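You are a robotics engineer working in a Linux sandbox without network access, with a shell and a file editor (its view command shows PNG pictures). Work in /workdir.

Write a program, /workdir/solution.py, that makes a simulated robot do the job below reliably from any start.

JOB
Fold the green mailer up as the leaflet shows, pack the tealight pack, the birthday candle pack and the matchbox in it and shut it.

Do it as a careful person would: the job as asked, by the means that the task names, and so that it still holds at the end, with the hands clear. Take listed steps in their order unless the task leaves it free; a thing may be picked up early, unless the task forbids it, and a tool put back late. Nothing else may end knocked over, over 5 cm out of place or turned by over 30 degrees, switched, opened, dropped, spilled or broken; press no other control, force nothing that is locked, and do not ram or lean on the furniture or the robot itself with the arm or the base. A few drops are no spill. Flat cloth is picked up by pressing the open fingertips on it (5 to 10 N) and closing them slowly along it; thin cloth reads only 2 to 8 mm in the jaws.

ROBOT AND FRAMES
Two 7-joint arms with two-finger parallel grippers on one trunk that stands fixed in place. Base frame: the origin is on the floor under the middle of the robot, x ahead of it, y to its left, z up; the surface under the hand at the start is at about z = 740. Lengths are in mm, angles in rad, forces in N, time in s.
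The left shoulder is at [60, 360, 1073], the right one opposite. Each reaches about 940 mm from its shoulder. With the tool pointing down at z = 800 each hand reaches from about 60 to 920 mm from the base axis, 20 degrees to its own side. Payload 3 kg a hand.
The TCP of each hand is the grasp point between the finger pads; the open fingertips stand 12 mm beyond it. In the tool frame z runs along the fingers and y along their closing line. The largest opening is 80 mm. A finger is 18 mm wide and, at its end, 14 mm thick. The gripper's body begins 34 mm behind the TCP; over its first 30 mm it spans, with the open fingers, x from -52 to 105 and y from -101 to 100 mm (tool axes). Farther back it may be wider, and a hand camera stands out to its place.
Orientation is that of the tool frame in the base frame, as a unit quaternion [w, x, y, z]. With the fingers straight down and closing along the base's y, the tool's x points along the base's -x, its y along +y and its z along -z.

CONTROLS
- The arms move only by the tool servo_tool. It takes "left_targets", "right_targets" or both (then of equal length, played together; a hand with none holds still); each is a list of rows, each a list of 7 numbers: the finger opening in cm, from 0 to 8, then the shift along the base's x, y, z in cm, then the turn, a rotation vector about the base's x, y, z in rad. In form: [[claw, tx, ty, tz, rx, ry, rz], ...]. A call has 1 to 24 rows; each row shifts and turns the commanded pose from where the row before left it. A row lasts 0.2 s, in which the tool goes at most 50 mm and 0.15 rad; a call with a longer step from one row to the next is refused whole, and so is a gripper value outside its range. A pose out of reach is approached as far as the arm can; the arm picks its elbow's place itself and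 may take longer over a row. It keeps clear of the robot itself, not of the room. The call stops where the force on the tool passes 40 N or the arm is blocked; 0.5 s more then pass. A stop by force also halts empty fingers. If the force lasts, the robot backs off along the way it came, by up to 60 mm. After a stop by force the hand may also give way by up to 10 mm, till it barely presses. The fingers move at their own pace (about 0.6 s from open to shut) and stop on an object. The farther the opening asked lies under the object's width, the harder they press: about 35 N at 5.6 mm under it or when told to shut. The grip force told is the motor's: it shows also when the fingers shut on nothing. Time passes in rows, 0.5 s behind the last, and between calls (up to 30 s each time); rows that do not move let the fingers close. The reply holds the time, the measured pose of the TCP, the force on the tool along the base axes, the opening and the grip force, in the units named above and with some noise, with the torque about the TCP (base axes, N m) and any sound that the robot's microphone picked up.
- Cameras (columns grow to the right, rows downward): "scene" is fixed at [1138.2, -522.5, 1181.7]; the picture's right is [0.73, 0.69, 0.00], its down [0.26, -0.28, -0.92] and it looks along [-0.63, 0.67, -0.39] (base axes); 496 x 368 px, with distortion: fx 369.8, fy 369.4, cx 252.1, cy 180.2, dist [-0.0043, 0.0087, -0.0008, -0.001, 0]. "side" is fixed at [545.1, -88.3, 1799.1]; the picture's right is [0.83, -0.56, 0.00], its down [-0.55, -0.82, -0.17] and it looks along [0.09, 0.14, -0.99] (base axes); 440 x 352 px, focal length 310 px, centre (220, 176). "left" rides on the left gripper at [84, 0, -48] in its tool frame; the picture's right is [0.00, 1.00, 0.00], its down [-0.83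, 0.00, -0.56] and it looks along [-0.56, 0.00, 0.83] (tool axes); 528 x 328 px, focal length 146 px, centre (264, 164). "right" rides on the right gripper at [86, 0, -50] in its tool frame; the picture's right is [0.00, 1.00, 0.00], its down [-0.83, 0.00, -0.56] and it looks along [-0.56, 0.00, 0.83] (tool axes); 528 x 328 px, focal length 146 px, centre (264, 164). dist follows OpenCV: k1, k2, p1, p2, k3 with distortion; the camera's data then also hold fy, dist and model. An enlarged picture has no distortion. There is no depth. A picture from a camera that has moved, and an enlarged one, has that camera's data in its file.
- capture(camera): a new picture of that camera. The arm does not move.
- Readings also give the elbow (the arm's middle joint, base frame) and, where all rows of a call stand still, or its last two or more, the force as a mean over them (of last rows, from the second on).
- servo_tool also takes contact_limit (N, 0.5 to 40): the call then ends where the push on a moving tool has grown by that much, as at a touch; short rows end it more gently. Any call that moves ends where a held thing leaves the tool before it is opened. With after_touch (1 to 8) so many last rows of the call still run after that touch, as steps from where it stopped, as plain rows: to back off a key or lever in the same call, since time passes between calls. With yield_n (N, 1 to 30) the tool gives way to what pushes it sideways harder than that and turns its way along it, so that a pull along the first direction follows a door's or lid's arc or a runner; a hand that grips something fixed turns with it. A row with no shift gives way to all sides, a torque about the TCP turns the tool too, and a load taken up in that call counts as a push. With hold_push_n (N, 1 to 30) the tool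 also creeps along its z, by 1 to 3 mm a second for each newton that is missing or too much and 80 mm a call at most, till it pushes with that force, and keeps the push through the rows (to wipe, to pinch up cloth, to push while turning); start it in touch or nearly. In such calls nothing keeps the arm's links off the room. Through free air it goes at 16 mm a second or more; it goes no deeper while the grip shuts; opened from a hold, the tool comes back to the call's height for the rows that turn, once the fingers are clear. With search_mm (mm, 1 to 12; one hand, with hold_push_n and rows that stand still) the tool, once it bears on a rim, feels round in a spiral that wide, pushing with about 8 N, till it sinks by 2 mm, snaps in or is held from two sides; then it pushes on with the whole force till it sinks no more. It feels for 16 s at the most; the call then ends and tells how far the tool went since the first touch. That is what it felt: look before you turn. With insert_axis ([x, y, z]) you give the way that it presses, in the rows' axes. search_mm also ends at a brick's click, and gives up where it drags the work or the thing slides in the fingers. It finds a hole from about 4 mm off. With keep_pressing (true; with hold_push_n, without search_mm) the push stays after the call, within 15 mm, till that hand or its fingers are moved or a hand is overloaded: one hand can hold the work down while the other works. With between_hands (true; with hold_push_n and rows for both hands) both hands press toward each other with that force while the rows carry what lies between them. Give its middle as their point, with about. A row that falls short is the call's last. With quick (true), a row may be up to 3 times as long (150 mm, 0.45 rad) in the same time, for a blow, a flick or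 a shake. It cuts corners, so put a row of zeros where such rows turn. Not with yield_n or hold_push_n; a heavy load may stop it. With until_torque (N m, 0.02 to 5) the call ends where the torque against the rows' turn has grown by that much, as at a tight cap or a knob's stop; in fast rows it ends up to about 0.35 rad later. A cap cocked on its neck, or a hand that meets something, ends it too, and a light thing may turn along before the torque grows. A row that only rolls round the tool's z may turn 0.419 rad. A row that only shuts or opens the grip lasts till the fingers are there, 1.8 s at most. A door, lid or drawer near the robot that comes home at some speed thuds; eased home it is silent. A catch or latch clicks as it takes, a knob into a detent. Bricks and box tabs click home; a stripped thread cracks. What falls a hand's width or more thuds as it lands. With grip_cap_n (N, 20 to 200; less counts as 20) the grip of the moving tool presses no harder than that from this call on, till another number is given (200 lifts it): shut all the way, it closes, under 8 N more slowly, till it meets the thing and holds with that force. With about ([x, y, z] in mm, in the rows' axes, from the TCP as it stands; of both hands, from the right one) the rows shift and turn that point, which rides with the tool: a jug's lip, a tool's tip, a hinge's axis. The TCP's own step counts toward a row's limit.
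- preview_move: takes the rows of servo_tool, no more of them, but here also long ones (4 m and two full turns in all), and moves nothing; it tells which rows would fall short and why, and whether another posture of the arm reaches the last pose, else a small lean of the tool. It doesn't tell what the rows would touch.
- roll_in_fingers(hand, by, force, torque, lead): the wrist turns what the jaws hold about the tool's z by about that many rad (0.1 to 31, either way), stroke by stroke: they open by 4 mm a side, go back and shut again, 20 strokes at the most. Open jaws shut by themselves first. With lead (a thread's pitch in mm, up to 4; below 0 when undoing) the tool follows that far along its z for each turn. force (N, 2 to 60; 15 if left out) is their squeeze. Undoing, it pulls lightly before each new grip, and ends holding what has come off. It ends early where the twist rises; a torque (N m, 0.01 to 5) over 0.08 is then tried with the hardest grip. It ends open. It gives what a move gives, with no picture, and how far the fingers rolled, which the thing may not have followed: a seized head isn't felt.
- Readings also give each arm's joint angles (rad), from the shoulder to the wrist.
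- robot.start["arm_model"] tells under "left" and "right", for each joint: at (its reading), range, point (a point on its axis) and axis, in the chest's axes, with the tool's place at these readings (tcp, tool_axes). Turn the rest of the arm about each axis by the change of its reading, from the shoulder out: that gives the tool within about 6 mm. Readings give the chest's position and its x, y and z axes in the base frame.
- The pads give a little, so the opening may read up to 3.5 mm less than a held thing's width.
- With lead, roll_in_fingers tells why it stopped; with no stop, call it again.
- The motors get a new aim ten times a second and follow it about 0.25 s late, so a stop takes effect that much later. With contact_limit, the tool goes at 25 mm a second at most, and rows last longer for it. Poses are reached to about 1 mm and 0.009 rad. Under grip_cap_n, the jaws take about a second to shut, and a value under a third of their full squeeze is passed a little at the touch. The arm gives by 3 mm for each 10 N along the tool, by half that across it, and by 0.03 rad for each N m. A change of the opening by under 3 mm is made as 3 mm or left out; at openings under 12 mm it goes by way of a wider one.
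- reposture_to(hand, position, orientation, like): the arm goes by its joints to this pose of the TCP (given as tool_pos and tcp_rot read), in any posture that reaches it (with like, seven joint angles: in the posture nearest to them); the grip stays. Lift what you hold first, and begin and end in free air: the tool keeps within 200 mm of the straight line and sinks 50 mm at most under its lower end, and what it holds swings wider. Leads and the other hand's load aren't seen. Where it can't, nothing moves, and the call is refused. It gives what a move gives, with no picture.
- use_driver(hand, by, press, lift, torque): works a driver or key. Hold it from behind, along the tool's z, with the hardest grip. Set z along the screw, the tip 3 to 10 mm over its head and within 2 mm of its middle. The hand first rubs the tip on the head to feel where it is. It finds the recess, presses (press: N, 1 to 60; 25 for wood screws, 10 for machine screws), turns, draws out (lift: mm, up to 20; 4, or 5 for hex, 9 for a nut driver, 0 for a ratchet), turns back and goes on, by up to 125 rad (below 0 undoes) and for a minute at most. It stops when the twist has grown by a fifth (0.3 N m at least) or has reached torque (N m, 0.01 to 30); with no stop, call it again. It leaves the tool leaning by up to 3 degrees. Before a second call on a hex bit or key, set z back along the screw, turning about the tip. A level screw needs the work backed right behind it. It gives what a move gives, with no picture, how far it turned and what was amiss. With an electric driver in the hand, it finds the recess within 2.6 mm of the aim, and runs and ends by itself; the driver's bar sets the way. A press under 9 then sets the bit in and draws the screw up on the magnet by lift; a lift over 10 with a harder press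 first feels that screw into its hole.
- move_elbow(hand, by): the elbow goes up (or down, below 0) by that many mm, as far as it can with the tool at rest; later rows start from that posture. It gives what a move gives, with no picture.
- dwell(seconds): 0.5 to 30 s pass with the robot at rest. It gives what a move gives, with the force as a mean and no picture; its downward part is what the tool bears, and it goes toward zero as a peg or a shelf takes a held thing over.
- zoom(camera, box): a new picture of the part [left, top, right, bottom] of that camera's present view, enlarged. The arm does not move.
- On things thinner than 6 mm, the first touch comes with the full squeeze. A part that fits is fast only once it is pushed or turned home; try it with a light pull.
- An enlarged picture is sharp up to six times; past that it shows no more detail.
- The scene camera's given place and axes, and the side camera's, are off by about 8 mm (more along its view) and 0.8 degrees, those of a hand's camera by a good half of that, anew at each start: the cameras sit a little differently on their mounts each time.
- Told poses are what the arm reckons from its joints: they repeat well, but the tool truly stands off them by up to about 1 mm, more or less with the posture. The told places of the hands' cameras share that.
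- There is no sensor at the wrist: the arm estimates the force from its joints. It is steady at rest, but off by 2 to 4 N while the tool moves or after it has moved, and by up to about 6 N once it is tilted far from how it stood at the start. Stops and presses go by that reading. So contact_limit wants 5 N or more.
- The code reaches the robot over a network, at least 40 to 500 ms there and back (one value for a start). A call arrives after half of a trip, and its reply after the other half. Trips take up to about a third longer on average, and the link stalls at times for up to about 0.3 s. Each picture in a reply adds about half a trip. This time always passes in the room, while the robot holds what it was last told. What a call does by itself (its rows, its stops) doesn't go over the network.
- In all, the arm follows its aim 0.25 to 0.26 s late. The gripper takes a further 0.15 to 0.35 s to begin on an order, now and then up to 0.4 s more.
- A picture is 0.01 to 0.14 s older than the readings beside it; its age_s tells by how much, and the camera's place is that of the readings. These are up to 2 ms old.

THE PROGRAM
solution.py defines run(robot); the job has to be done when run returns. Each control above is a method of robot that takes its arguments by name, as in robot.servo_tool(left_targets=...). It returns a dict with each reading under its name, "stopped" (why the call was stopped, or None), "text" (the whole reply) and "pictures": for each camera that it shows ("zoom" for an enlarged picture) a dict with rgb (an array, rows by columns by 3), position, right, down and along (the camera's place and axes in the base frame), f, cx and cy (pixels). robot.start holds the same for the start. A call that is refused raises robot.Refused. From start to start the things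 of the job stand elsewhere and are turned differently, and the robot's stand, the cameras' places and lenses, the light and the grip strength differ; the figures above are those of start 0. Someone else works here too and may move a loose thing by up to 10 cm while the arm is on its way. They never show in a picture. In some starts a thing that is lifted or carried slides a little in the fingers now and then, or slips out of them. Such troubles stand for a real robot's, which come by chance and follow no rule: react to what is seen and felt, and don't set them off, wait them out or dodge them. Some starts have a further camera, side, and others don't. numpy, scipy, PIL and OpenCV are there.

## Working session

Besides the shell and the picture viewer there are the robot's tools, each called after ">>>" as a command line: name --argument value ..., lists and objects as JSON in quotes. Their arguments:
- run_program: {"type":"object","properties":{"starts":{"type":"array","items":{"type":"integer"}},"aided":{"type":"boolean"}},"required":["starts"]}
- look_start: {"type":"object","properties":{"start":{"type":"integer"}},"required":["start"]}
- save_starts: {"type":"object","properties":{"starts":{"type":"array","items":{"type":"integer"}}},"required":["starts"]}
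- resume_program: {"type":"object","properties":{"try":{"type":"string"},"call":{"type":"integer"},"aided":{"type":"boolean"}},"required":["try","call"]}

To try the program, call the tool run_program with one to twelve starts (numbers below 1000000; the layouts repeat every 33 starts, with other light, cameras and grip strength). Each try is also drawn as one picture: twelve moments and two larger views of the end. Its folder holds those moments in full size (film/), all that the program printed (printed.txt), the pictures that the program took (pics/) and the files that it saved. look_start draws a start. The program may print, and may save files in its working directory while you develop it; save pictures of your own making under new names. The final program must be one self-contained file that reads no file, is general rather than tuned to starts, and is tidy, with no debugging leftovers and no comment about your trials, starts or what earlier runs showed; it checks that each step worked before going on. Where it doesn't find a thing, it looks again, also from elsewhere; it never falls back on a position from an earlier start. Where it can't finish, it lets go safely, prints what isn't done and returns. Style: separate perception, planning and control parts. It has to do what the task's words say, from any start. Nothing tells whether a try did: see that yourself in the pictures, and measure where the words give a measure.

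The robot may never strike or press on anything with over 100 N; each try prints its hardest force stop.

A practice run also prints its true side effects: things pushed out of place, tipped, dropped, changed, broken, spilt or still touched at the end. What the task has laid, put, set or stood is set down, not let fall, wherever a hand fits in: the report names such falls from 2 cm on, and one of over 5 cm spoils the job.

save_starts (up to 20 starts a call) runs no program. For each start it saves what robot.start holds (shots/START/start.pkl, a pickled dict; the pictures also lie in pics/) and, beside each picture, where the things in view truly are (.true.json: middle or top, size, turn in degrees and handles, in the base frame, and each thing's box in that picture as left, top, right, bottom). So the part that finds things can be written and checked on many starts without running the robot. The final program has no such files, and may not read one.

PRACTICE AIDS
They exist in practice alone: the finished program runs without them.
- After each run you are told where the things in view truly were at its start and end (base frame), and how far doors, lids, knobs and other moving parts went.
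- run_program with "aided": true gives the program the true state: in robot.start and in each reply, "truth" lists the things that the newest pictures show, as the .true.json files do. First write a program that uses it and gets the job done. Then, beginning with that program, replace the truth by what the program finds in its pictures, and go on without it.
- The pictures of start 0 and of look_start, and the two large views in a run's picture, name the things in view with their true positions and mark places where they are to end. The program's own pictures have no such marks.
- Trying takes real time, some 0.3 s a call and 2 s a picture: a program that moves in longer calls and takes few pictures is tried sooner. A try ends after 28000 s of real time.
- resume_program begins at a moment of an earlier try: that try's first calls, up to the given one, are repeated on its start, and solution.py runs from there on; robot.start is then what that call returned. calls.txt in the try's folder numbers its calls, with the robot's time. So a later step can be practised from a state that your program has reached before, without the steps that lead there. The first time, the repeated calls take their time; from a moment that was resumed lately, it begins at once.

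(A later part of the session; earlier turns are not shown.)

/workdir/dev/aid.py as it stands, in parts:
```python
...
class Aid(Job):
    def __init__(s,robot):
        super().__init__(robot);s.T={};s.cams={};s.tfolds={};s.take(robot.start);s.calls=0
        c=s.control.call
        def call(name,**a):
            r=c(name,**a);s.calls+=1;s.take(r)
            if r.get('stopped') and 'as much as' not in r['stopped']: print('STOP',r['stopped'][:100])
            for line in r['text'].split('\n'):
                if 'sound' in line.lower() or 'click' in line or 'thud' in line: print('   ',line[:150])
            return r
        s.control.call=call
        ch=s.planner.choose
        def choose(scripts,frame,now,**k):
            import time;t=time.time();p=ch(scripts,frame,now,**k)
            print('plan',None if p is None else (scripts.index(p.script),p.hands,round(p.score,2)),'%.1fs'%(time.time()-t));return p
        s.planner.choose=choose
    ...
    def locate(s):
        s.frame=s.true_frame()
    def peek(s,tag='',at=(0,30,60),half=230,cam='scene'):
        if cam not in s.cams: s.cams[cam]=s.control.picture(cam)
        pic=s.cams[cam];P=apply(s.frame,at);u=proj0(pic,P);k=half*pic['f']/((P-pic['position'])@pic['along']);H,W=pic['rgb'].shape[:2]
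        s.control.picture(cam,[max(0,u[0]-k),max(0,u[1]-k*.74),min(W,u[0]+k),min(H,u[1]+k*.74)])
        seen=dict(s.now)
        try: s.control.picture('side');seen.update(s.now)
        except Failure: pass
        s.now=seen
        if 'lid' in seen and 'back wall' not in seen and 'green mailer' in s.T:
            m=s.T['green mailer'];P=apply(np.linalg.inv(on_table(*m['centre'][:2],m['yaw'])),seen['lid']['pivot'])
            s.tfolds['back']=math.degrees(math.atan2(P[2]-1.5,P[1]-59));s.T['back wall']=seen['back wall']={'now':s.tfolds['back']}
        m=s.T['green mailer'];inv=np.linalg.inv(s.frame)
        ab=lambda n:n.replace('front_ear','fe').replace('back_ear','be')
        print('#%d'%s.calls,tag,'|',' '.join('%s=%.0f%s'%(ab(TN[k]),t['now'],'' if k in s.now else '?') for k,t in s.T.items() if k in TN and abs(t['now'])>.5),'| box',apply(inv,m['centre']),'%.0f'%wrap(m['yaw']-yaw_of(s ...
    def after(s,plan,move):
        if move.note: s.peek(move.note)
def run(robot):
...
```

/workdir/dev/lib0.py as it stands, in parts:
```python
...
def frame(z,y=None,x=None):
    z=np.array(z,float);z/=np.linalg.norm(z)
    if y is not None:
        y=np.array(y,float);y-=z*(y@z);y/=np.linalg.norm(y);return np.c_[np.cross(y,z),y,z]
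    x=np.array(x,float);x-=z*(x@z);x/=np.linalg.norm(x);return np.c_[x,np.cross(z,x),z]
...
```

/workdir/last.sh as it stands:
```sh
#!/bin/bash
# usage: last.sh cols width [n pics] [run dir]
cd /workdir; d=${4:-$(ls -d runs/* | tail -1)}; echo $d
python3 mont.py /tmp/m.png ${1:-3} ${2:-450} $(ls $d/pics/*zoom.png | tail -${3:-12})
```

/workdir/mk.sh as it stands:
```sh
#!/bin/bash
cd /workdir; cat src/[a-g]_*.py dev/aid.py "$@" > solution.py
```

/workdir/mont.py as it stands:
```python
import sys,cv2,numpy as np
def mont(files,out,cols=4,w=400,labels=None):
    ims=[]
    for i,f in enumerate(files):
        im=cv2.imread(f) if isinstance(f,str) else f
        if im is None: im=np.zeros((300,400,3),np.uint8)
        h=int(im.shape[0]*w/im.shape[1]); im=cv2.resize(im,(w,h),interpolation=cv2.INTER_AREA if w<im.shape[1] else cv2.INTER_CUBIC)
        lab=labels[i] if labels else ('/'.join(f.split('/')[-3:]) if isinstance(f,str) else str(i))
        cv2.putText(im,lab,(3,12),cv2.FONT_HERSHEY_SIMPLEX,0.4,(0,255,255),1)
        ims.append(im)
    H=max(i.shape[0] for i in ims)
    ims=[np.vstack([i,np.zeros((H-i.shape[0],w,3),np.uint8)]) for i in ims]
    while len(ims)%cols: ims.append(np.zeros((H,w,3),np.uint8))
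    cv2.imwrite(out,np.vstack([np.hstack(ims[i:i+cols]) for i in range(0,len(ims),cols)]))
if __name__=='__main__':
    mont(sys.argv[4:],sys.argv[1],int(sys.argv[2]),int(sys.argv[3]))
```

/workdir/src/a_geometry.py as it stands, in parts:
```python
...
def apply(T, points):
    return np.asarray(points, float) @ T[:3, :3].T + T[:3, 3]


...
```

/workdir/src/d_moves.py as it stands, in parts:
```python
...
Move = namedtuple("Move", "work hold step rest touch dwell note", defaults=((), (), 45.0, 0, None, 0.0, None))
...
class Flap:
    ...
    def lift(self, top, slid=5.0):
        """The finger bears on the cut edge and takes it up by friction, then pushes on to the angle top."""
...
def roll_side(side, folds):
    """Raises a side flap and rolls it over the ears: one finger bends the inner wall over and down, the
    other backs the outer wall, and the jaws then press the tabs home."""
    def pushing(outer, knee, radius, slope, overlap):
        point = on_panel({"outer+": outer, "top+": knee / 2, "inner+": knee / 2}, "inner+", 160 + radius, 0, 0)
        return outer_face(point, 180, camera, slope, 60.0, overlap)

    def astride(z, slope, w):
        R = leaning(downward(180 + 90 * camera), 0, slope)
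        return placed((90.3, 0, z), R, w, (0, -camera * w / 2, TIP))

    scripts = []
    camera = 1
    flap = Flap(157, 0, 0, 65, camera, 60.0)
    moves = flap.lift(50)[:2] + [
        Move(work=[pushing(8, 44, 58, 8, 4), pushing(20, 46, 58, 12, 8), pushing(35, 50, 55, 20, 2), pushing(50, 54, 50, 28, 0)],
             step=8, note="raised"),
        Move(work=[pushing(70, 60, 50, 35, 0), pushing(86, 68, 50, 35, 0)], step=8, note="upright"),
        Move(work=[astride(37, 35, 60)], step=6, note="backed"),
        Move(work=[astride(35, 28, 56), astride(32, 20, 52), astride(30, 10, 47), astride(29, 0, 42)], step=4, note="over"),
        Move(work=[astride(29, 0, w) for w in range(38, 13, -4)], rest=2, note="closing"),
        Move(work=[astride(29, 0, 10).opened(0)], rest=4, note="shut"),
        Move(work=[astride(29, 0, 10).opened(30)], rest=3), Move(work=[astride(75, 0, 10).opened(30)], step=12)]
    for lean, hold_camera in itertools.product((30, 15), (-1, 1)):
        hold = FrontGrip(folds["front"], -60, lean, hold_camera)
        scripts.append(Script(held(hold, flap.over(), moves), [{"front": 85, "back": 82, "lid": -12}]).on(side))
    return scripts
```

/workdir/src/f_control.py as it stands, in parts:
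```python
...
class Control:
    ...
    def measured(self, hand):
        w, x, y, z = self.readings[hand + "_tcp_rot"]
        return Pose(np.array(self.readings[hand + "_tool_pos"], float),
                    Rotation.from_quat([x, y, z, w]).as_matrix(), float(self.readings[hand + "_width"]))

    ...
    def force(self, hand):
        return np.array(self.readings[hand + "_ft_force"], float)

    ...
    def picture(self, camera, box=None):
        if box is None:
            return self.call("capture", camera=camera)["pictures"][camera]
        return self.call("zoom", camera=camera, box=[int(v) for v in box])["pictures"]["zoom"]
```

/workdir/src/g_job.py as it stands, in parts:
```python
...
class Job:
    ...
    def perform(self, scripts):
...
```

>>> resume_program --try "036_start8" --call 135 --aided true

```text
start 8: the program crashed; ended at 285 s after 5 calls; force stops 0; side effects: none; picture: runs/037_start8/film.png
truly, at the start (base frame, mm): green mailer middle [536.0, 137.0, 741.0], turned -71.0 degrees; tealight pack middle [744.0, -168.0, 749.0], turned 167.0 degrees; green mailer inside top [540.0, 139.0, 743.0], turned -71.0 degrees; birthday candle pack middle [743.0, -15.0, 748.0], turned 124.0 degrees; matchbox middle [812.0, 34.0, 748.0], turned 137.0 degrees; green mailer left back ear middle [586.0, 272.0, 741.0], turned to 0.0 degrees (shut 90.0, open 0.0); green mailer left wall top middle [486.0, 286.0, 741.0], turned to 0.0 degrees (shut 90.0, open 0.0); green mailer left outer wall middle [498.0, 252.0, 741.0], turned to -0.0 degrees (shut 90.0, open 0.0); green mailer left inner wall middle [475.0, 319.0, 741.0], turned to 0.0 degrees (shut 90.0, open 0.0); green mailer left lid wing middle [676.0, 292.0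, 741.0], turned to 0.0 degrees (shut 90.0, open 0.0); green mailer back wall middle [623.0, 167.0, 741.0], turned to -0.0 degrees (shut 90.0, open 0.0); green mailer right inner wall middle [598.0, -45.0, 741.0], turned to 0.0 degrees (shut 90.0, open 0.0); green mailer left front ear middle [415.0, 214.0, 741.0], turned to -0.0 degrees (shut 90.0, open 0.0); green mailer right wall top middle [587.0, -11.0, 741.0], turned to 0.0 degrees (shut 90.0, open 0.0); green mailer lid middle [708.0, 196.0, 741.0], turned to -0.0 degrees (shut 90.0, open 0.0); green mailer right outer wall middle [575.0, 23.0, 741.0], turned to -0.0 degrees (shut 90.0, open 0.0)
truly, at the end (base frame, mm): green mailer middle [541.0, 136.0, 742.0], turned -73.0 degrees; tealight pack middle [744.0, -168.0, 749.0], turned 167.0 degrees; green mailer inside top [545.0, 137.0, 743.0], turned -73.0 degrees; birthday candle pack middle [743.0, -15.0, 748.0], turned 124.0 degrees; matchbox middle [812.0, 34.0, 748.0], turned 137.0 degrees; green mailer left lid wing middle [598.0, 245.0, 865.0], turned to 62.6 degrees (shut 90.0, open 0.0); green mailer tuck flap middle [681.0, 177.0, 930.0], turned to -4.4 degrees (shut 90.0, open 0.0); green mailer right lid wing middle [670.0, 69.0, 855.0], turned to 1.4 degrees (shut 90.0, open 0.0); green mailer lid middle [641.0, 166.0, 855.0], turned to -10.3 degrees (shut 90.0, open 0.0); green mailer left back ear middle [557.0, 239.0, 778.0], turned to 68.0 degrees (shut 90.0, open 0.0); green mailer right back ear middle [610.0, 59.0, 779.0], turned to 70.4 degrees (shut 90.0, open 0.0); green mailer right front ear middle [530.0, 37.0, 776.0], turned to 74.9 degrees (shut 90.0, open 0.0); green mailer left front ear middle [447.0, 224.0, 772.0], turned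 to -0.8 degrees (shut 90.0, open 0.0); green mailer right wall top middle [586.0, -15.0, 742.0], turned to -0.2 degrees (shut 90.0, open 0.0); green mailer right inner wall middle [596.0, -48.0, 741.0], turned to 0.2 degrees (shut 90.0, open 0.0); green mailer left wall top middle [496.0, 286.0, 742.0], turned to -0.2 degrees (shut 90.0, open 0.0)
truly, parts that move: green mailer left back ear turns from 90 (shut) to 0 (open) degrees: 0 at the start, -6.8 to 116.7 on the way, 68 at the end; green mailer left wall top turns from 90 (shut) to 0 (open) degrees: 0 at the start, -0.3 to 0.7 on the way, -0.2 at the end; green mailer left outer wall turns from 90 (shut) to 0 (open) degrees: -0 at the start, -0 to 2.5 on the way, 0.1 at the end; green mailer left inner wall turns from 90 (shut) to 0 (open) degrees: 0 at the start, -0.4 to 0.5 on the way, 0.2 at the end; green mailer left lid wing turns from 90 (shut) to 0 (open) degrees: 0 at the start, 0 to 73.9 on the way, 62.6 at the end; green mailer back wall turns from 90 (shut) to 0 (open) degrees: -0 at the start, -0 to 106.3 on the way, 75.4 at the end; green mailer right inner wall turns from 90 (shut) to 0 (open) degrees: 0 at the start, 0 to 0.6 on the way, 0.2 at the end; green mailer left front ear turns from 90 (shut) to 0 (open) degrees: -0 at the start, -0.9 to -0 on the way, -0.8 at the end
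#5 start | wing-=63 tuck=-4 wing+=1 lid=-10 be-=68 be+=70 fe+=75 fe-=-1 back=73 | box [-0.  0.  2.] 0 0 | l[ 0.9  0.8 -0.8] r[-1.3 -0.5 -1.7] w 0.0 79.9
Traceback (most recent call last):
  File "solution.py", line 913, in run
    try: main(j)
         ~~~~^^^
  File "solution.py", line 916, in main
    j.locate();j.peek('start');j.perform(roll_side('+',j.tfolds));j.peek('done')
                                         ~~~~~~~~~^^^^^^^^^^^^^^
  File "solution.py", line 571, in roll_side
    hold = FrontGrip(folds["front"], -60, lean, hold_camera)
                     ~~~~~^^^^^^^^^
KeyError: 'front'
```

```bash
cd /workdir && cat > dev/x4.py <<'E'
def main(j):
    j.locate();j.tfolds.setdefault('front',81);j.perform(roll_side('+',j.tfolds));j.peek('done')
E
./mk.sh dev/x4.py
```

```text
(no output)
```

>>> resume_program --try "036_start8" --call 135 --aided true

```text
start 8: the program ran to its end; ended at 338 s after 42 calls; force stops 0; side effects: none; picture: runs/038_start8/film.png
truly, at the start (base frame, mm): green mailer middle [536.0, 137.0, 741.0], turned -71.0 degrees; tealight pack middle [744.0, -168.0, 749.0], turned 167.0 degrees; green mailer inside top [540.0, 139.0, 743.0], turned -71.0 degrees; birthday candle pack middle [743.0, -15.0, 748.0], turned 124.0 degrees; matchbox middle [812.0, 34.0, 748.0], turned 137.0 degrees; green mailer left back ear middle [586.0, 272.0, 741.0], turned to 0.0 degrees (shut 90.0, open 0.0); green mailer left wall top middle [486.0, 286.0, 741.0], turned to 0.0 degrees (shut 90.0, open 0.0); green mailer left outer wall middle [498.0, 252.0, 741.0], turned to -0.0 degrees (shut 90.0, open 0.0); green mailer left inner wall middle [475.0, 319.0, 741.0], turned to 0.0 degrees (shut 90.0, open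 0.0); green mailer left lid wing middle [676.0, 292.0, 741.0], turned to 0.0 degrees (shut 90.0, open 0.0); green mailer back wall middle [623.0, 167.0, 741.0], turned to -0.0 degrees (shut 90.0, open 0.0); green mailer right inner wall middle [598.0, -45.0, 741.0], turned to 0.0 degrees (shut 90.0, open 0.0); green mailer left front ear middle [415.0, 214.0, 741.0], turned to -0.0 degrees (shut 90.0, open 0.0); green mailer right wall top middle [587.0, -11.0, 741.0], turned to 0.0 degrees (shut 90.0, open 0.0); green mailer lid middle [708.0, 196.0, 741.0], turned to -0.0 degrees (shut 90.0, open 0.0); green mailer right outer wall middle [575.0, 23.0, 741.0], turned to -0.0 degrees (shut 90.0, open 0.0)
truly, at the end (base frame, mm): green mailer middle [540.0, 137.0, 741.0], turned -73.0 degrees; tealight pack middle [744.0, -168.0, 749.0], turned 167.0 degrees; green mailer inside top [544.0, 138.0, 743.0], turned -73.0 degrees; birthday candle pack middle [743.0, -15.0, 748.0], turned 124.0 degrees; matchbox middle [812.0, 34.0, 748.0], turned 137.0 degrees; green mailer tuck flap middle [681.0, 179.0, 930.0], turned to -4.3 degrees (shut 90.0, open 0.0); green mailer right lid wing middle [670.0, 70.0, 855.0], turned to 1.4 degrees (shut 90.0, open 0.0); green mailer lid middle [641.0, 167.0, 854.0], turned to -10.4 degrees (shut 90.0, open 0.0); green mailer left lid wing middle [598.0, 246.0, 865.0], turned to 62.6 degrees (shut 90.0, open 0.0); green mailer right back ear middle [610.0, 60.0, 779.0], turned to 70.4 degrees (shut 90.0, open 0.0); green mailer right front ear middle [532.0, 38.0, 775.0], turned to 75.0 degrees (shut 90.0, open 0.0); green mailer left front ear middle [449.0, 225.0, 772.0], turned to -0.8 degrees (shut 90.0, open 0.0); green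 mailer front wall middle [481.0, 119.0, 774.0], turned to 84.5 degrees (shut 90.0, open 0.0); green mailer back wall middle [606.0, 156.0, 773.0], turned to 72.6 degrees (shut 90.0, open 0.0); green mailer left back ear middle [556.0, 240.0, 779.0], turned to 68.0 degrees (shut 90.0, open 0.0); green mailer right outer wall middle [575.0, 21.0, 742.0], turned to 0.1 degrees (shut 90.0, open 0.0)
truly, parts that move: green mailer left back ear turns from 90 (shut) to 0 (open) degrees: 0 at the start, 0 to 68 on the way, 68 at the end; green mailer left wall top turns from 90 (shut) to 0 (open) degrees: 0 at the start, -0.2 to 0 on the way, -0.2 at the end; green mailer left outer wall turns from 90 (shut) to 0 (open) degrees: -0 at the start, -0 to 0.1 on the way, 0.1 at the end; green mailer left inner wall turns from 90 (shut) to 0 (open) degrees: 0 at the start, 0 to 0.2 on the way, 0.2 at the end; green mailer left lid wing turns from 90 (shut) to 0 (open) degrees: 0 at the start, 0 to 62.6 on the way, 62.6 at the end; green mailer back wall turns from 90 (shut) to 0 (open) degrees: -0 at the start, -0 to 73 on the way, 72.6 at the end; green mailer right inner wall turns from 90 (shut) to 0 (open) degrees: 0 at the start, 0 to 30.8 on the way, 15.3 at the end; green mailer left front ear turns from 90 (shut) to 0 (open) degrees: -0 at the start, -0.8 to -0 on the way, -0.8 at the end
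plan (0, {'work': 'right', 'hold': 'left'}, 1.0) 0.4s
#16 caught | wing-=63? tuck=-4? wing+=1? lid=-10? be-=68 be+=70? fe+=75 fe-=-1 top+=12 inner+=31 front=90 back=73 | box [-3.2 -0.1  1. ] 0 0 | l[-6.1 -0.8 11.3] r[ 8.3 -0.6  6.5] w 2.9 58.7
#19 raised | wing-=63? tuck=-4? wing+=1 lid=-10? be-=68 be+=70 fe+=75 fe-=-1 top+=-2 inner+=15 front=90 back=73? | box [-1.2 -0.7  2. ] 0 0 | l[-0.9  0.9  7.8] r[-0.3 -0.9  0.4] w 2.9 59.9
#22 upright | wing-=63? tuck=-4? wing+=1 lid=-10? be-=68 be+=70 fe+=75 fe-=-1 top+=-2 inner+=15 front=90 back=73 | box [-1.2 -0.7  2. ] 0 0 | l[-1.1  0.5  8.7] r[ 0.1 -0.7  0.2] w 2.9 59.9
#25 backed | wing-=63? tuck=-4? wing+=1 lid=-10? be-=68 be+=70 fe+=84 fe-=-1 top+=-2 inner+=15? front=90 back=73 | box [-1.2 -0.7  2. ] 0 0 | l[-2.2 -0.7 11.4] r[1.  0.4 0.3] w 2.9 60.1
#28 over | wing-=63? tuck=-4? wing+=1? lid=-10? be-=68 be+=70 fe+=84 fe-=-1 top+=-2 inner+=15 front=90 back=73 | box [-1.2 -0.7  2. ] 0 0 | l[-1.2  0.5  8.8] r[-0.6 -0.9  2.2] w 2.9 42.0
#31 closing | wing-=63? tuck=-4? wing+=1? lid=-10? be-=68 be+=70 fe+=84 fe-=-1 top+=-2 inner+=15 front=90 back=73 | box [-1.2 -0.7  2. ] 0 0 | l[-1.   0.3 10.2] r[-2.9 -1.   1.8] w 2.9 13.9
#34 shut | wing-=63? tuck=-4? wing+=1? lid=-10? be-=68 be+=70 fe+=89 fe-=-1 top+=-2 inner+=15 front=90 back=73 | box [-1.2 -0.7  2. ] 0 0 | l[-0.   0.6  9.6] r[-5.2 -2.6  1.1] w 2.9 2.5
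#42 done | wing-=63 tuck=-4 wing+=1 lid=-10 be-=68 be+=70 fe+=75 fe-=-1 top+=-2? inner+=15? front=84 back=73 | box [-1.2 -0.7  1. ] 0 0 | l[ 0.2  0.4 -0.5] r[-0.1  0.1  0. ] w 39.9 29.5
```

```bash
cd /workdir && ./last.sh 3 600 9
```

```text
runs/038_start8
```

View /tmp/m.png

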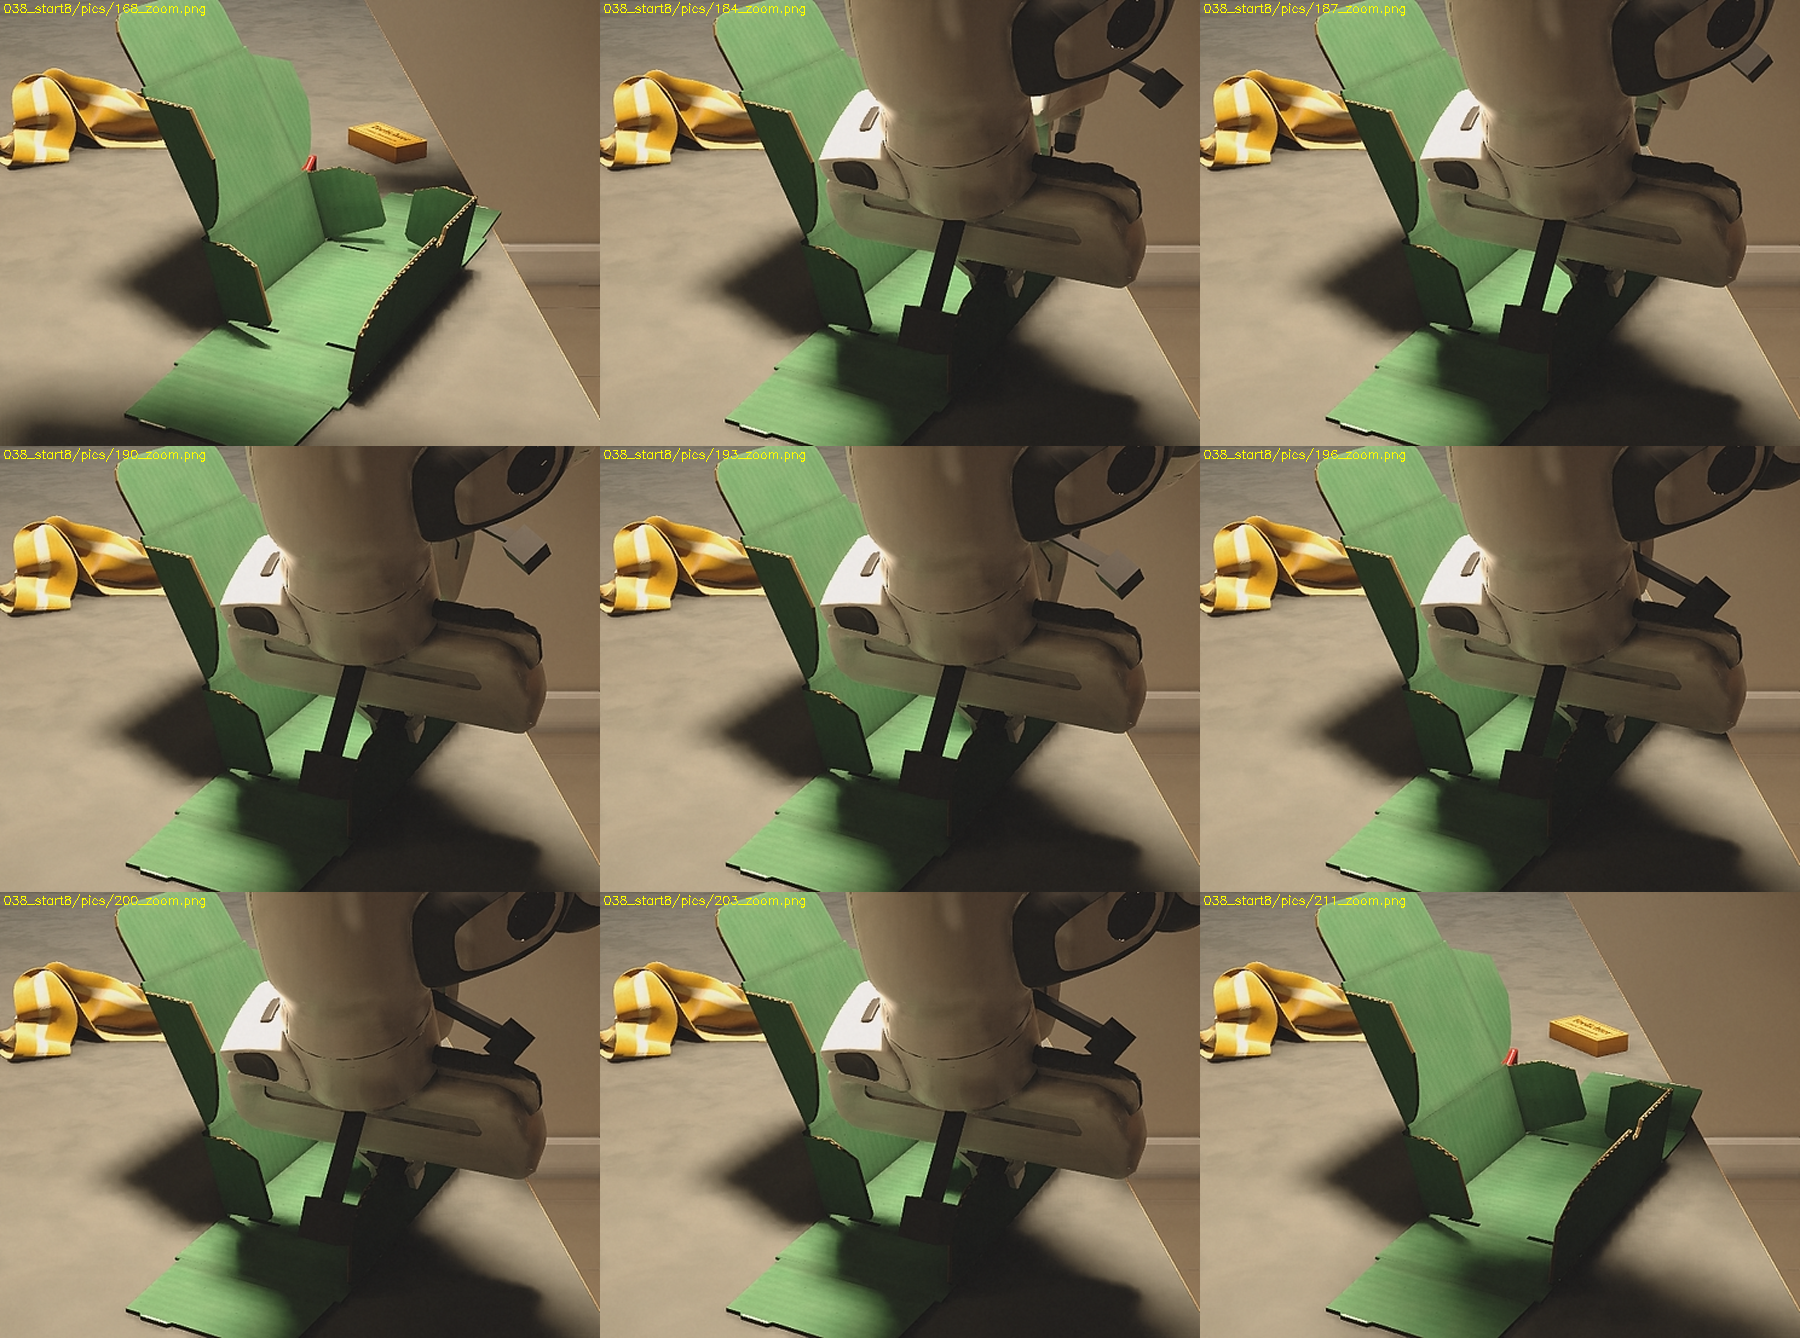

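```bash
cd /workdir && python3 - <<'E'
s=open('src/d_moves.py').read()
s=s.replace('''flap.lift(50)[:2] + [
        Move(work=[pushing(8, 44, 58, 8, 4), pushing(20, 46, 58, 12, 8), pushing(35, 50, 55, 20, 2), pushing(50, 54, 50, 28, 0)],''','''flap.lift(72) + [
        Move(work=[pushing(4, 76, 52, 14, 0), pushing(20, 70, 50, 24, 0), pushing(45, 64, 50, 33, 0)],''')
open('src/d_moves.py','w').write(s)
s=open('dev/aid.py').read()
s=s.replace("        if move.note: s.peek(move.note)","        if move.note: s.peek(move.note,hand=plan.hands['work'] if s.handview else None)")
s=s.replace("half=230,cam='scene'):","half=230,cam='scene',hand=None):").replace("s.calls=0\n","s.calls=0;s.handview=False\n")
s=s.replace("""        s.control.picture(cam,[max""","""        if hand: s.control.picture(hand,[100,30,428,274])
        else: s.control.picture(cam,[max""")
open('dev/aid.py','w').write(s)
E
cat > dev/x4.py <<'E'
def main(j):
    j.handview=True
    j.locate();j.tfolds.setdefault('front',81);j.perform(roll_side('+',j.tfolds));j.peek('done')
E
./mk.sh dev/x4.py
```

```text
(no output)
```

>>> resume_program --try "036_start8" --call 135 --aided true

```text
start 8: the program ran to its end; ended at 339 s after 42 calls; force stops 0; side effects: none; picture: runs/039_start8/film.png
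truly, at the start (base frame, mm): green mailer middle [536.0, 137.0, 741.0], turned -71.0 degrees; tealight pack middle [744.0, -168.0, 749.0], turned 167.0 degrees; green mailer inside top [540.0, 139.0, 743.0], turned -71.0 degrees; birthday candle pack middle [743.0, -15.0, 748.0], turned 124.0 degrees; matchbox middle [812.0, 34.0, 748.0], turned 137.0 degrees; green mailer left back ear middle [586.0, 272.0, 741.0], turned to 0.0 degrees (shut 90.0, open 0.0); green mailer left wall top middle [486.0, 286.0, 741.0], turned to 0.0 degrees (shut 90.0, open 0.0); green mailer left outer wall middle [498.0, 252.0, 741.0], turned to -0.0 degrees (shut 90.0, open 0.0); green mailer left inner wall middle [475.0, 319.0, 741.0], turned to 0.0 degrees (shut 90.0, open 0.0); green mailer left lid wing middle [676.0, 292.0, 741.0], turned to 0.0 degrees (shut 90.0, open 0.0); green mailer back wall middle [623.0, 167.0, 741.0], turned to -0.0 degrees (shut 90.0, open 0.0); green mailer right inner wall middle [598.0, -45.0, 741.0], turned to 0.0 degrees (shut 90.0, open 0.0); green mailer left front ear middle [415.0, 214.0, 741.0], turned to -0.0 degrees (shut 90.0, open 0.0); green mailer right wall top middle [587.0, -11.0, 741.0], turned to 0.0 degrees (shut 90.0, open 0.0); green mailer lid middle [708.0, 196.0, 741.0], turned to -0.0 degrees (shut 90.0, open 0.0); green mailer right outer wall middle [575.0, 23.0, 741.0], turned to -0.0 degrees (shut 90.0, open 0.0)
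truly, at the end (base frame, mm): green mailer middle [540.0, 136.0, 741.0], turned -73.0 degrees; tealight pack middle [744.0, -168.0, 749.0], turned 167.0 degrees; green mailer inside top [544.0, 137.0, 743.0], turned -73.0 degrees; birthday candle pack middle [743.0, -15.0, 748.0], turned 124.0 degrees; matchbox middle [812.0, 34.0, 748.0], turned 137.0 degrees; green mailer tuck flap middle [681.0, 179.0, 930.0], turned to -4.3 degrees (shut 90.0, open 0.0); green mailer right lid wing middle [670.0, 70.0, 855.0], turned to 1.4 degrees (shut 90.0, open 0.0); green mailer lid middle [641.0, 167.0, 854.0], turned to -10.3 degrees (shut 90.0, open 0.0); green mailer left lid wing middle [597.0, 246.0, 865.0], turned to 62.6 degrees (shut 90.0, open 0.0); green mailer right back ear middle [610.0, 59.0, 779.0], turned to 70.4 degrees (shut 90.0, open 0.0); green mailer right front ear middle [532.0, 38.0, 775.0], turned to 75.0 degrees (shut 90.0, open 0.0); green mailer left front ear middle [448.0, 224.0, 772.0], turned to -0.8 degrees (shut 90.0, open 0.0); green mailer front wall middle [481.0, 118.0, 774.0], turned to 84.5 degrees (shut 90.0, open 0.0); green mailer back wall middle [606.0, 156.0, 773.0], turned to 72.7 degrees (shut 90.0, open 0.0); green mailer left back ear middle [556.0, 240.0, 779.0], turned to 68.0 degrees (shut 90.0, open 0.0); green mailer right inner wall middle [595.0, -42.0, 759.0], turned to 33.8 degrees (shut 90.0, open 0.0)
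truly, parts that move: green mailer left back ear turns from 90 (shut) to 0 (open) degrees: 0 at the start, 0 to 68 on the way, 68 at the end; green mailer left wall top turns from 90 (shut) to 0 (open) degrees: 0 at the start, -0.2 to 0 on the way, -0.2 at the end; green mailer left outer wall turns from 90 (shut) to 0 (open) degrees: -0 at the start, -0 to 0.1 on the way, 0.1 at the end; green mailer left inner wall turns from 90 (shut) to 0 (open) degrees: 0 at the start, 0 to 0.2 on the way, 0.2 at the end; green mailer left lid wing turns from 90 (shut) to 0 (open) degrees: 0 at the start, 0 to 62.6 on the way, 62.6 at the end; green mailer back wall turns from 90 (shut) to 0 (open) degrees: -0 at the start, -0 to 73 on the way, 72.7 at the end; green mailer right inner wall turns from 90 (shut) to 0 (open) degrees: 0 at the start, 0 to 70.9 on the way, 33.8 at the end; green mailer left front ear turns from 90 (shut) to 0 (open) degrees: -0 at the start, -0.8 to -0 on the way, -0.8 at the end
plan (0, {'work': 'right', 'hold': 'left'}, 1.02) 0.5s
#15 caught | wing-=63? tuck=-4? wing+=1? lid=-10? be-=68 be+=70? fe+=75 fe-=-1 top+=13 inner+=31 front=90 back=73 | box [-3.2 -0.1  1. ] 0 0 | l[-5.3 -1.9  9.2] r[ 7.6 -2.6  6.2] w 2.9 58.8
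#19 raised | wing-=63? tuck=-4? wing+=1 lid=-10? be-=68 be+=70 fe+=75 fe-=-1 inner+=34 front=90 back=73? | box [-2.2 -0.4  2. ] 0 0 | l[-2.1 -0.8  8.9] r[-0.7 -0.9  1. ] w 2.9 59.9
#22 upright | wing-=63? tuck=-4? wing+=1 lid=-10? be-=68 be+=70 fe+=75 fe-=-1 inner+=34 front=90 back=73 | box [-2.2 -0.4  2. ] 0 0 | l[-1.2 -0.6  8. ] r[-0.7 -1.5  0.5] w 2.9 59.9
#25 backed | wing-=63? tuck=-4? wing+=1 lid=-10? be-=68 be+=70 fe+=85 fe-=-1 inner+=34 front=90 back=73 | box [-1.2 -0.7  2. ] 0 0 | l[-1.5 -0.4  8.3] r[-1.1  0.1  2.7] w 2.9 60.1
#28 over | wing-=63? tuck=-4? wing+=1? lid=-10? be-=68 be+=70 fe+=85 fe-=-1 inner+=34 front=90 back=73 | box [-1.2 -0.7  2. ] 0 0 | l[-1.3 -1.   8.9] r[-0.9 -1.   1.4] w 2.9 42.0
#31 closing | wing-=63? tuck=-4? wing+=1? lid=-10? be-=68 be+=70 fe+=84 fe-=-1 inner+=34 front=90 back=73 | box [-1.2 -0.7  2. ] 0 0 | l[-1.6 -0.5  8.3] r[-2.1 -1.  -0.2] w 2.9 13.9
#34 shut | wing-=63? tuck=-4? wing+=1? lid=-10? be-=68 be+=70 fe+=90 fe-=-1 inner+=34 front=90 back=73 | box [-1.   0.3  2. ] 0 0 | l[-1.7 -0.   7.2] r[-3.1 -2.2  1.3] w 2.9 2.5
#42 done | wing-=63 tuck=-4 wing+=1 lid=-10 be-=68 be+=70 fe+=75 fe-=-1 inner+=34 front=84 back=73 | box [-0.3 -1.   1. ] 0 0 | l[ 0.1 -0.2  0.1] r[ 0.8 -0.8  1.6] w 39.9 29.5
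```

```bash
cd /workdir && ./last.sh 4 480 8
```

```text
runs/039_start8
```

View /tmp/m.png

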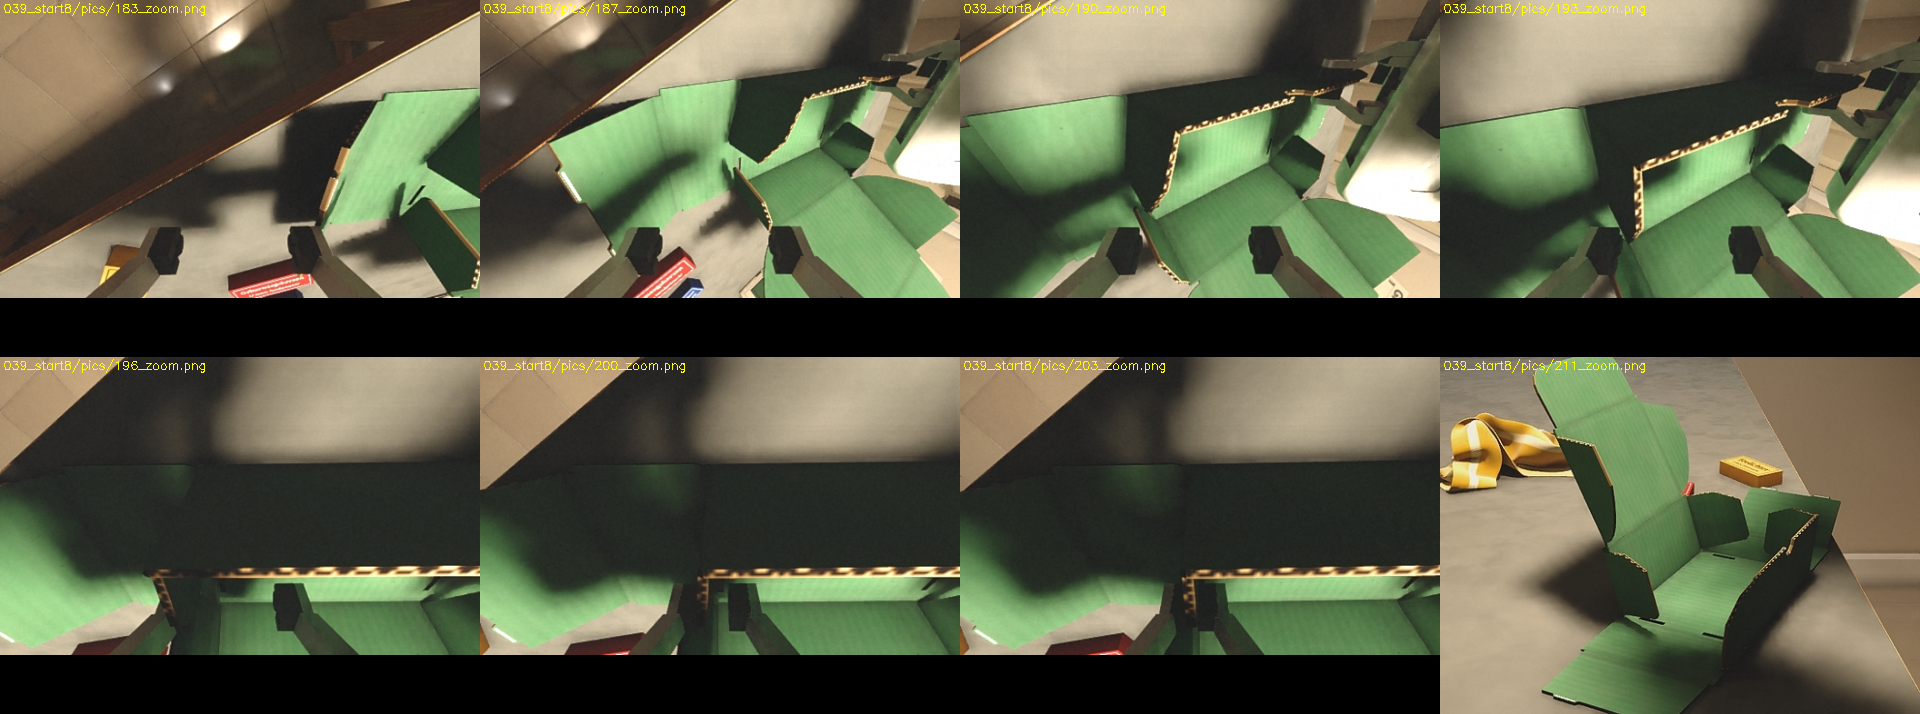

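```bash
cd /workdir && grep -n "" runs/039_start8/calls.txt | sed -n 136,156p; cat > dev/x4.py <<'E'
def main(j):
    j.locate();j.tfolds.setdefault('front',81)
    sc=roll_side('+',j.tfolds)[:1]
    mv=[]
    for i,m in enumerate(sc[0].moves):
        if i in(6,7):
            for k,p in enumerate(m.work): mv.append(m._replace(work=[p],note='%d.%d'%(i,k)))
        else: mv.append(m._replace(note=None))
        if i==7: break
    sc[0].moves=mv
    def after(plan,move):
        if move.note:
            j.control.picture('right',[230,130,400,260]);j.control.picture('side');print(move.note,apply(np.linalg.inv(j.frame),j.control.measured('right').p),move.work[0].p,{k:j.tfolds.get(k) for k in('outer+','top+','inner+')},j.frame[:3,:3].T@j.control.force('right'))
    j.after=after
    j.perform(sc)
E
./mk.sh dev/x4.py
```

```text
136:136 283.6 s capture
137:137 284.0 s capture
138:138 286.1 s reposture_to
139:139 288.6 s reposture_to
140:140 290.0 s servo_tool
141:141 292.7 s servo_tool
142:142 294.1 s servo_tool
143:143 296.2 s servo_tool
144:144 297.8 s servo_tool
145:145 299.0 s servo_tool
146:146 304.6 s servo_tool
147:147 305.9 s servo_tool
148:148 306.2 s capture
149:149 306.5 s zoom
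150:150 306.9 s capture
151:151 308.6 s servo_tool
152:152 311.9 s servo_tool
153:153 312.2 s zoom
154:154 312.6 s capture
155:155 315.7 s servo_tool
156:156 315.9 s zoom
```

>>> resume_program --try "036_start8" --call 135 --aided true

```text
start 8: the program ran to its end; ended at 321 s after 34 calls; force stops 0; side effects: parcel front is still touched; picture: runs/040_start8/film.png
truly, at the start (base frame, mm): green mailer middle [536.0, 137.0, 741.0], turned -71.0 degrees; tealight pack middle [744.0, -168.0, 749.0], turned 167.0 degrees; green mailer inside top [540.0, 139.0, 743.0], turned -71.0 degrees; birthday candle pack middle [743.0, -15.0, 748.0], turned 124.0 degrees; matchbox middle [812.0, 34.0, 748.0], turned 137.0 degrees; green mailer left back ear middle [586.0, 272.0, 741.0], turned to 0.0 degrees (shut 90.0, open 0.0); green mailer left wall top middle [486.0, 286.0, 741.0], turned to 0.0 degrees (shut 90.0, open 0.0); green mailer left outer wall middle [498.0, 252.0, 741.0], turned to -0.0 degrees (shut 90.0, open 0.0); green mailer left inner wall middle [475.0, 319.0, 741.0], turned to 0.0 degrees (shut 90.0, open 0.0); green mailer left lid wing middle [676.0, 292.0, 741.0], turned to 0.0 degrees (shut 90.0, open 0.0); green mailer back wall middle [623.0, 167.0, 741.0], turned to -0.0 degrees (shut 90.0, open 0.0); green mailer right inner wall middle [598.0, -45.0, 741.0], turned to 0.0 degrees (shut 90.0, open 0.0); green mailer left front ear middle [415.0, 214.0, 741.0], turned to -0.0 degrees (shut 90.0, open 0.0); green mailer right wall top middle [587.0, -11.0, 741.0], turned to 0.0 degrees (shut 90.0, open 0.0); green mailer lid middle [708.0, 196.0, 741.0], turned to -0.0 degrees (shut 90.0, open 0.0); green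 mailer right outer wall middle [575.0, 23.0, 741.0], turned to -0.0 degrees (shut 90.0, open 0.0)
truly, at the end (base frame, mm): green mailer middle [524.0, 131.0, 957.0], turned -73.0 degrees; tealight pack middle [744.0, -168.0, 749.0], turned 167.0 degrees; green mailer inside top [528.0, 132.0, 956.0], turned -73.0 degrees; birthday candle pack middle [743.0, -15.0, 748.0], turned 124.0 degrees; matchbox middle [812.0, 34.0, 748.0], turned 137.0 degrees; green mailer left front ear middle [451.0, 225.0, 1030.0], turned to -0.8 degrees (shut 90.0, open 0.0); green mailer front wall middle [484.0, 119.0, 1031.0], turned to 45.5 degrees (shut 90.0, open 0.0); green mailer right front ear middle [535.0, 38.0, 1030.0], turned to 74.9 degrees (shut 90.0, open 0.0); green mailer right inner wall middle [591.0, -44.0, 971.0], turned to 34.9 degrees (shut 90.0, open 0.0); green mailer right wall top middle [570.0, -19.0, 958.0], turned to -0.9 degrees (shut 90.0, open 0.0); green mailer left outer wall middle [489.0, 247.0, 957.0], turned to 0.1 degrees (shut 90.0, open 0.0); green mailer right outer wall middle [560.0, 15.0, 958.0], turned to 0.3 degrees (shut 90.0, open 0.0); green mailer left wall top middle [478.0, 281.0, 957.0], turned to -0.2 degrees (shut 90.0, open 0.0); green mailer right back ear middle [611.0, 59.0, 951.0], turned to 70.2 degrees (shut 90.0, open 0.0); green mailer left back ear middle [556.0, 240.0, 950.0], turned to 67.8 degrees (shut 90.0, open 0.0); green mailer left inner wall middle [468.0, 315.0, 957.0], turned to 0.2 degrees (shut 90.0, open 0.0)
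truly, parts that move: green mailer left back ear turns from 90 (shut) to 0 (open) degrees: 0 at the start, 0 to 68 on the way, 67.8 at the end; green mailer left wall top turns from 90 (shut) to 0 (open) degrees: 0 at the start, -0.2 to 0 on the way, -0.2 at the end; green mailer left outer wall turns from 90 (shut) to 0 (open) degrees: -0 at the start, -0 to 0.1 on the way, 0.1 at the end; green mailer left inner wall turns from 90 (shut) to 0 (open) degrees: 0 at the start, 0 to 0.2 on the way, 0.2 at the end; green mailer left lid wing turns from 90 (shut) to 0 (open) degrees: 0 at the start, 0 to 62.6 on the way, 62.6 at the end; green mailer back wall turns from 90 (shut) to 0 (open) degrees: -0 at the start, -0 to 73 on the way, 72.8 at the end; green mailer right inner wall turns from 90 (shut) to 0 (open) degrees: 0 at the start, 0 to 65.2 on the way, 34.9 at the end; green mailer left front ear turns from 90 (shut) to 0 (open) degrees: -0 at the start, -0.8 to -0 on the way, -0.8 at the end
plan (0, {'work': 'right', 'hold': 'left'}, 1.02) 0.3s
6.0 [240.    1.2  56.1] [236.6  -0.   52.6] {'outer+': -0.0, 'top+': 9.8, 'inner+': 41.5} [ 8.2 -2.9  5.8]
6.1 [234.2   0.9  59.4] [230.7  -0.   54.9] {'outer+': -0.0, 'top+': 7.9, 'inner+': 50.5} [ 6.9 -3.1  8.2]
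6.2 [227.2   0.9  63.5] [224.2  -0.   58.3] {'outer+': -0.0, 'top+': 5.2, 'inner+': 61.0} [ 2.9 -0.8 10.6]
6.3 [218.9   0.2  63.1] [217.3  -0.   62. ] {'outer+': 0.8, 'top+': 10.9, 'inner+': 63.8} [ 0.3 -0.8  1. ]
7.0 [214.5  -0.3  63. ] [214.2  -0.   62.5] {'outer+': 5.6, 'top+': 10.2, 'inner+': 62.5} [-0.9 -0.3  0.3]
7.1 [199.8  -0.2  72. ] [199.8  -0.   72.3] {'outer+': 14.6, 'top+': 12.3, 'inner+': 65.2} [ 0.7 -0.7 -1.6]
7.2 [163.9  -0.2  88.7] [164.3  -0.   87.9] {'outer+': 0.3, 'top+': -0.9, 'inner+': 34.9} [-0.9  1.1  0.4]
```

```bash
cd /workdir && ./last.sh 4 480 7
```

```text
runs/040_start8
```

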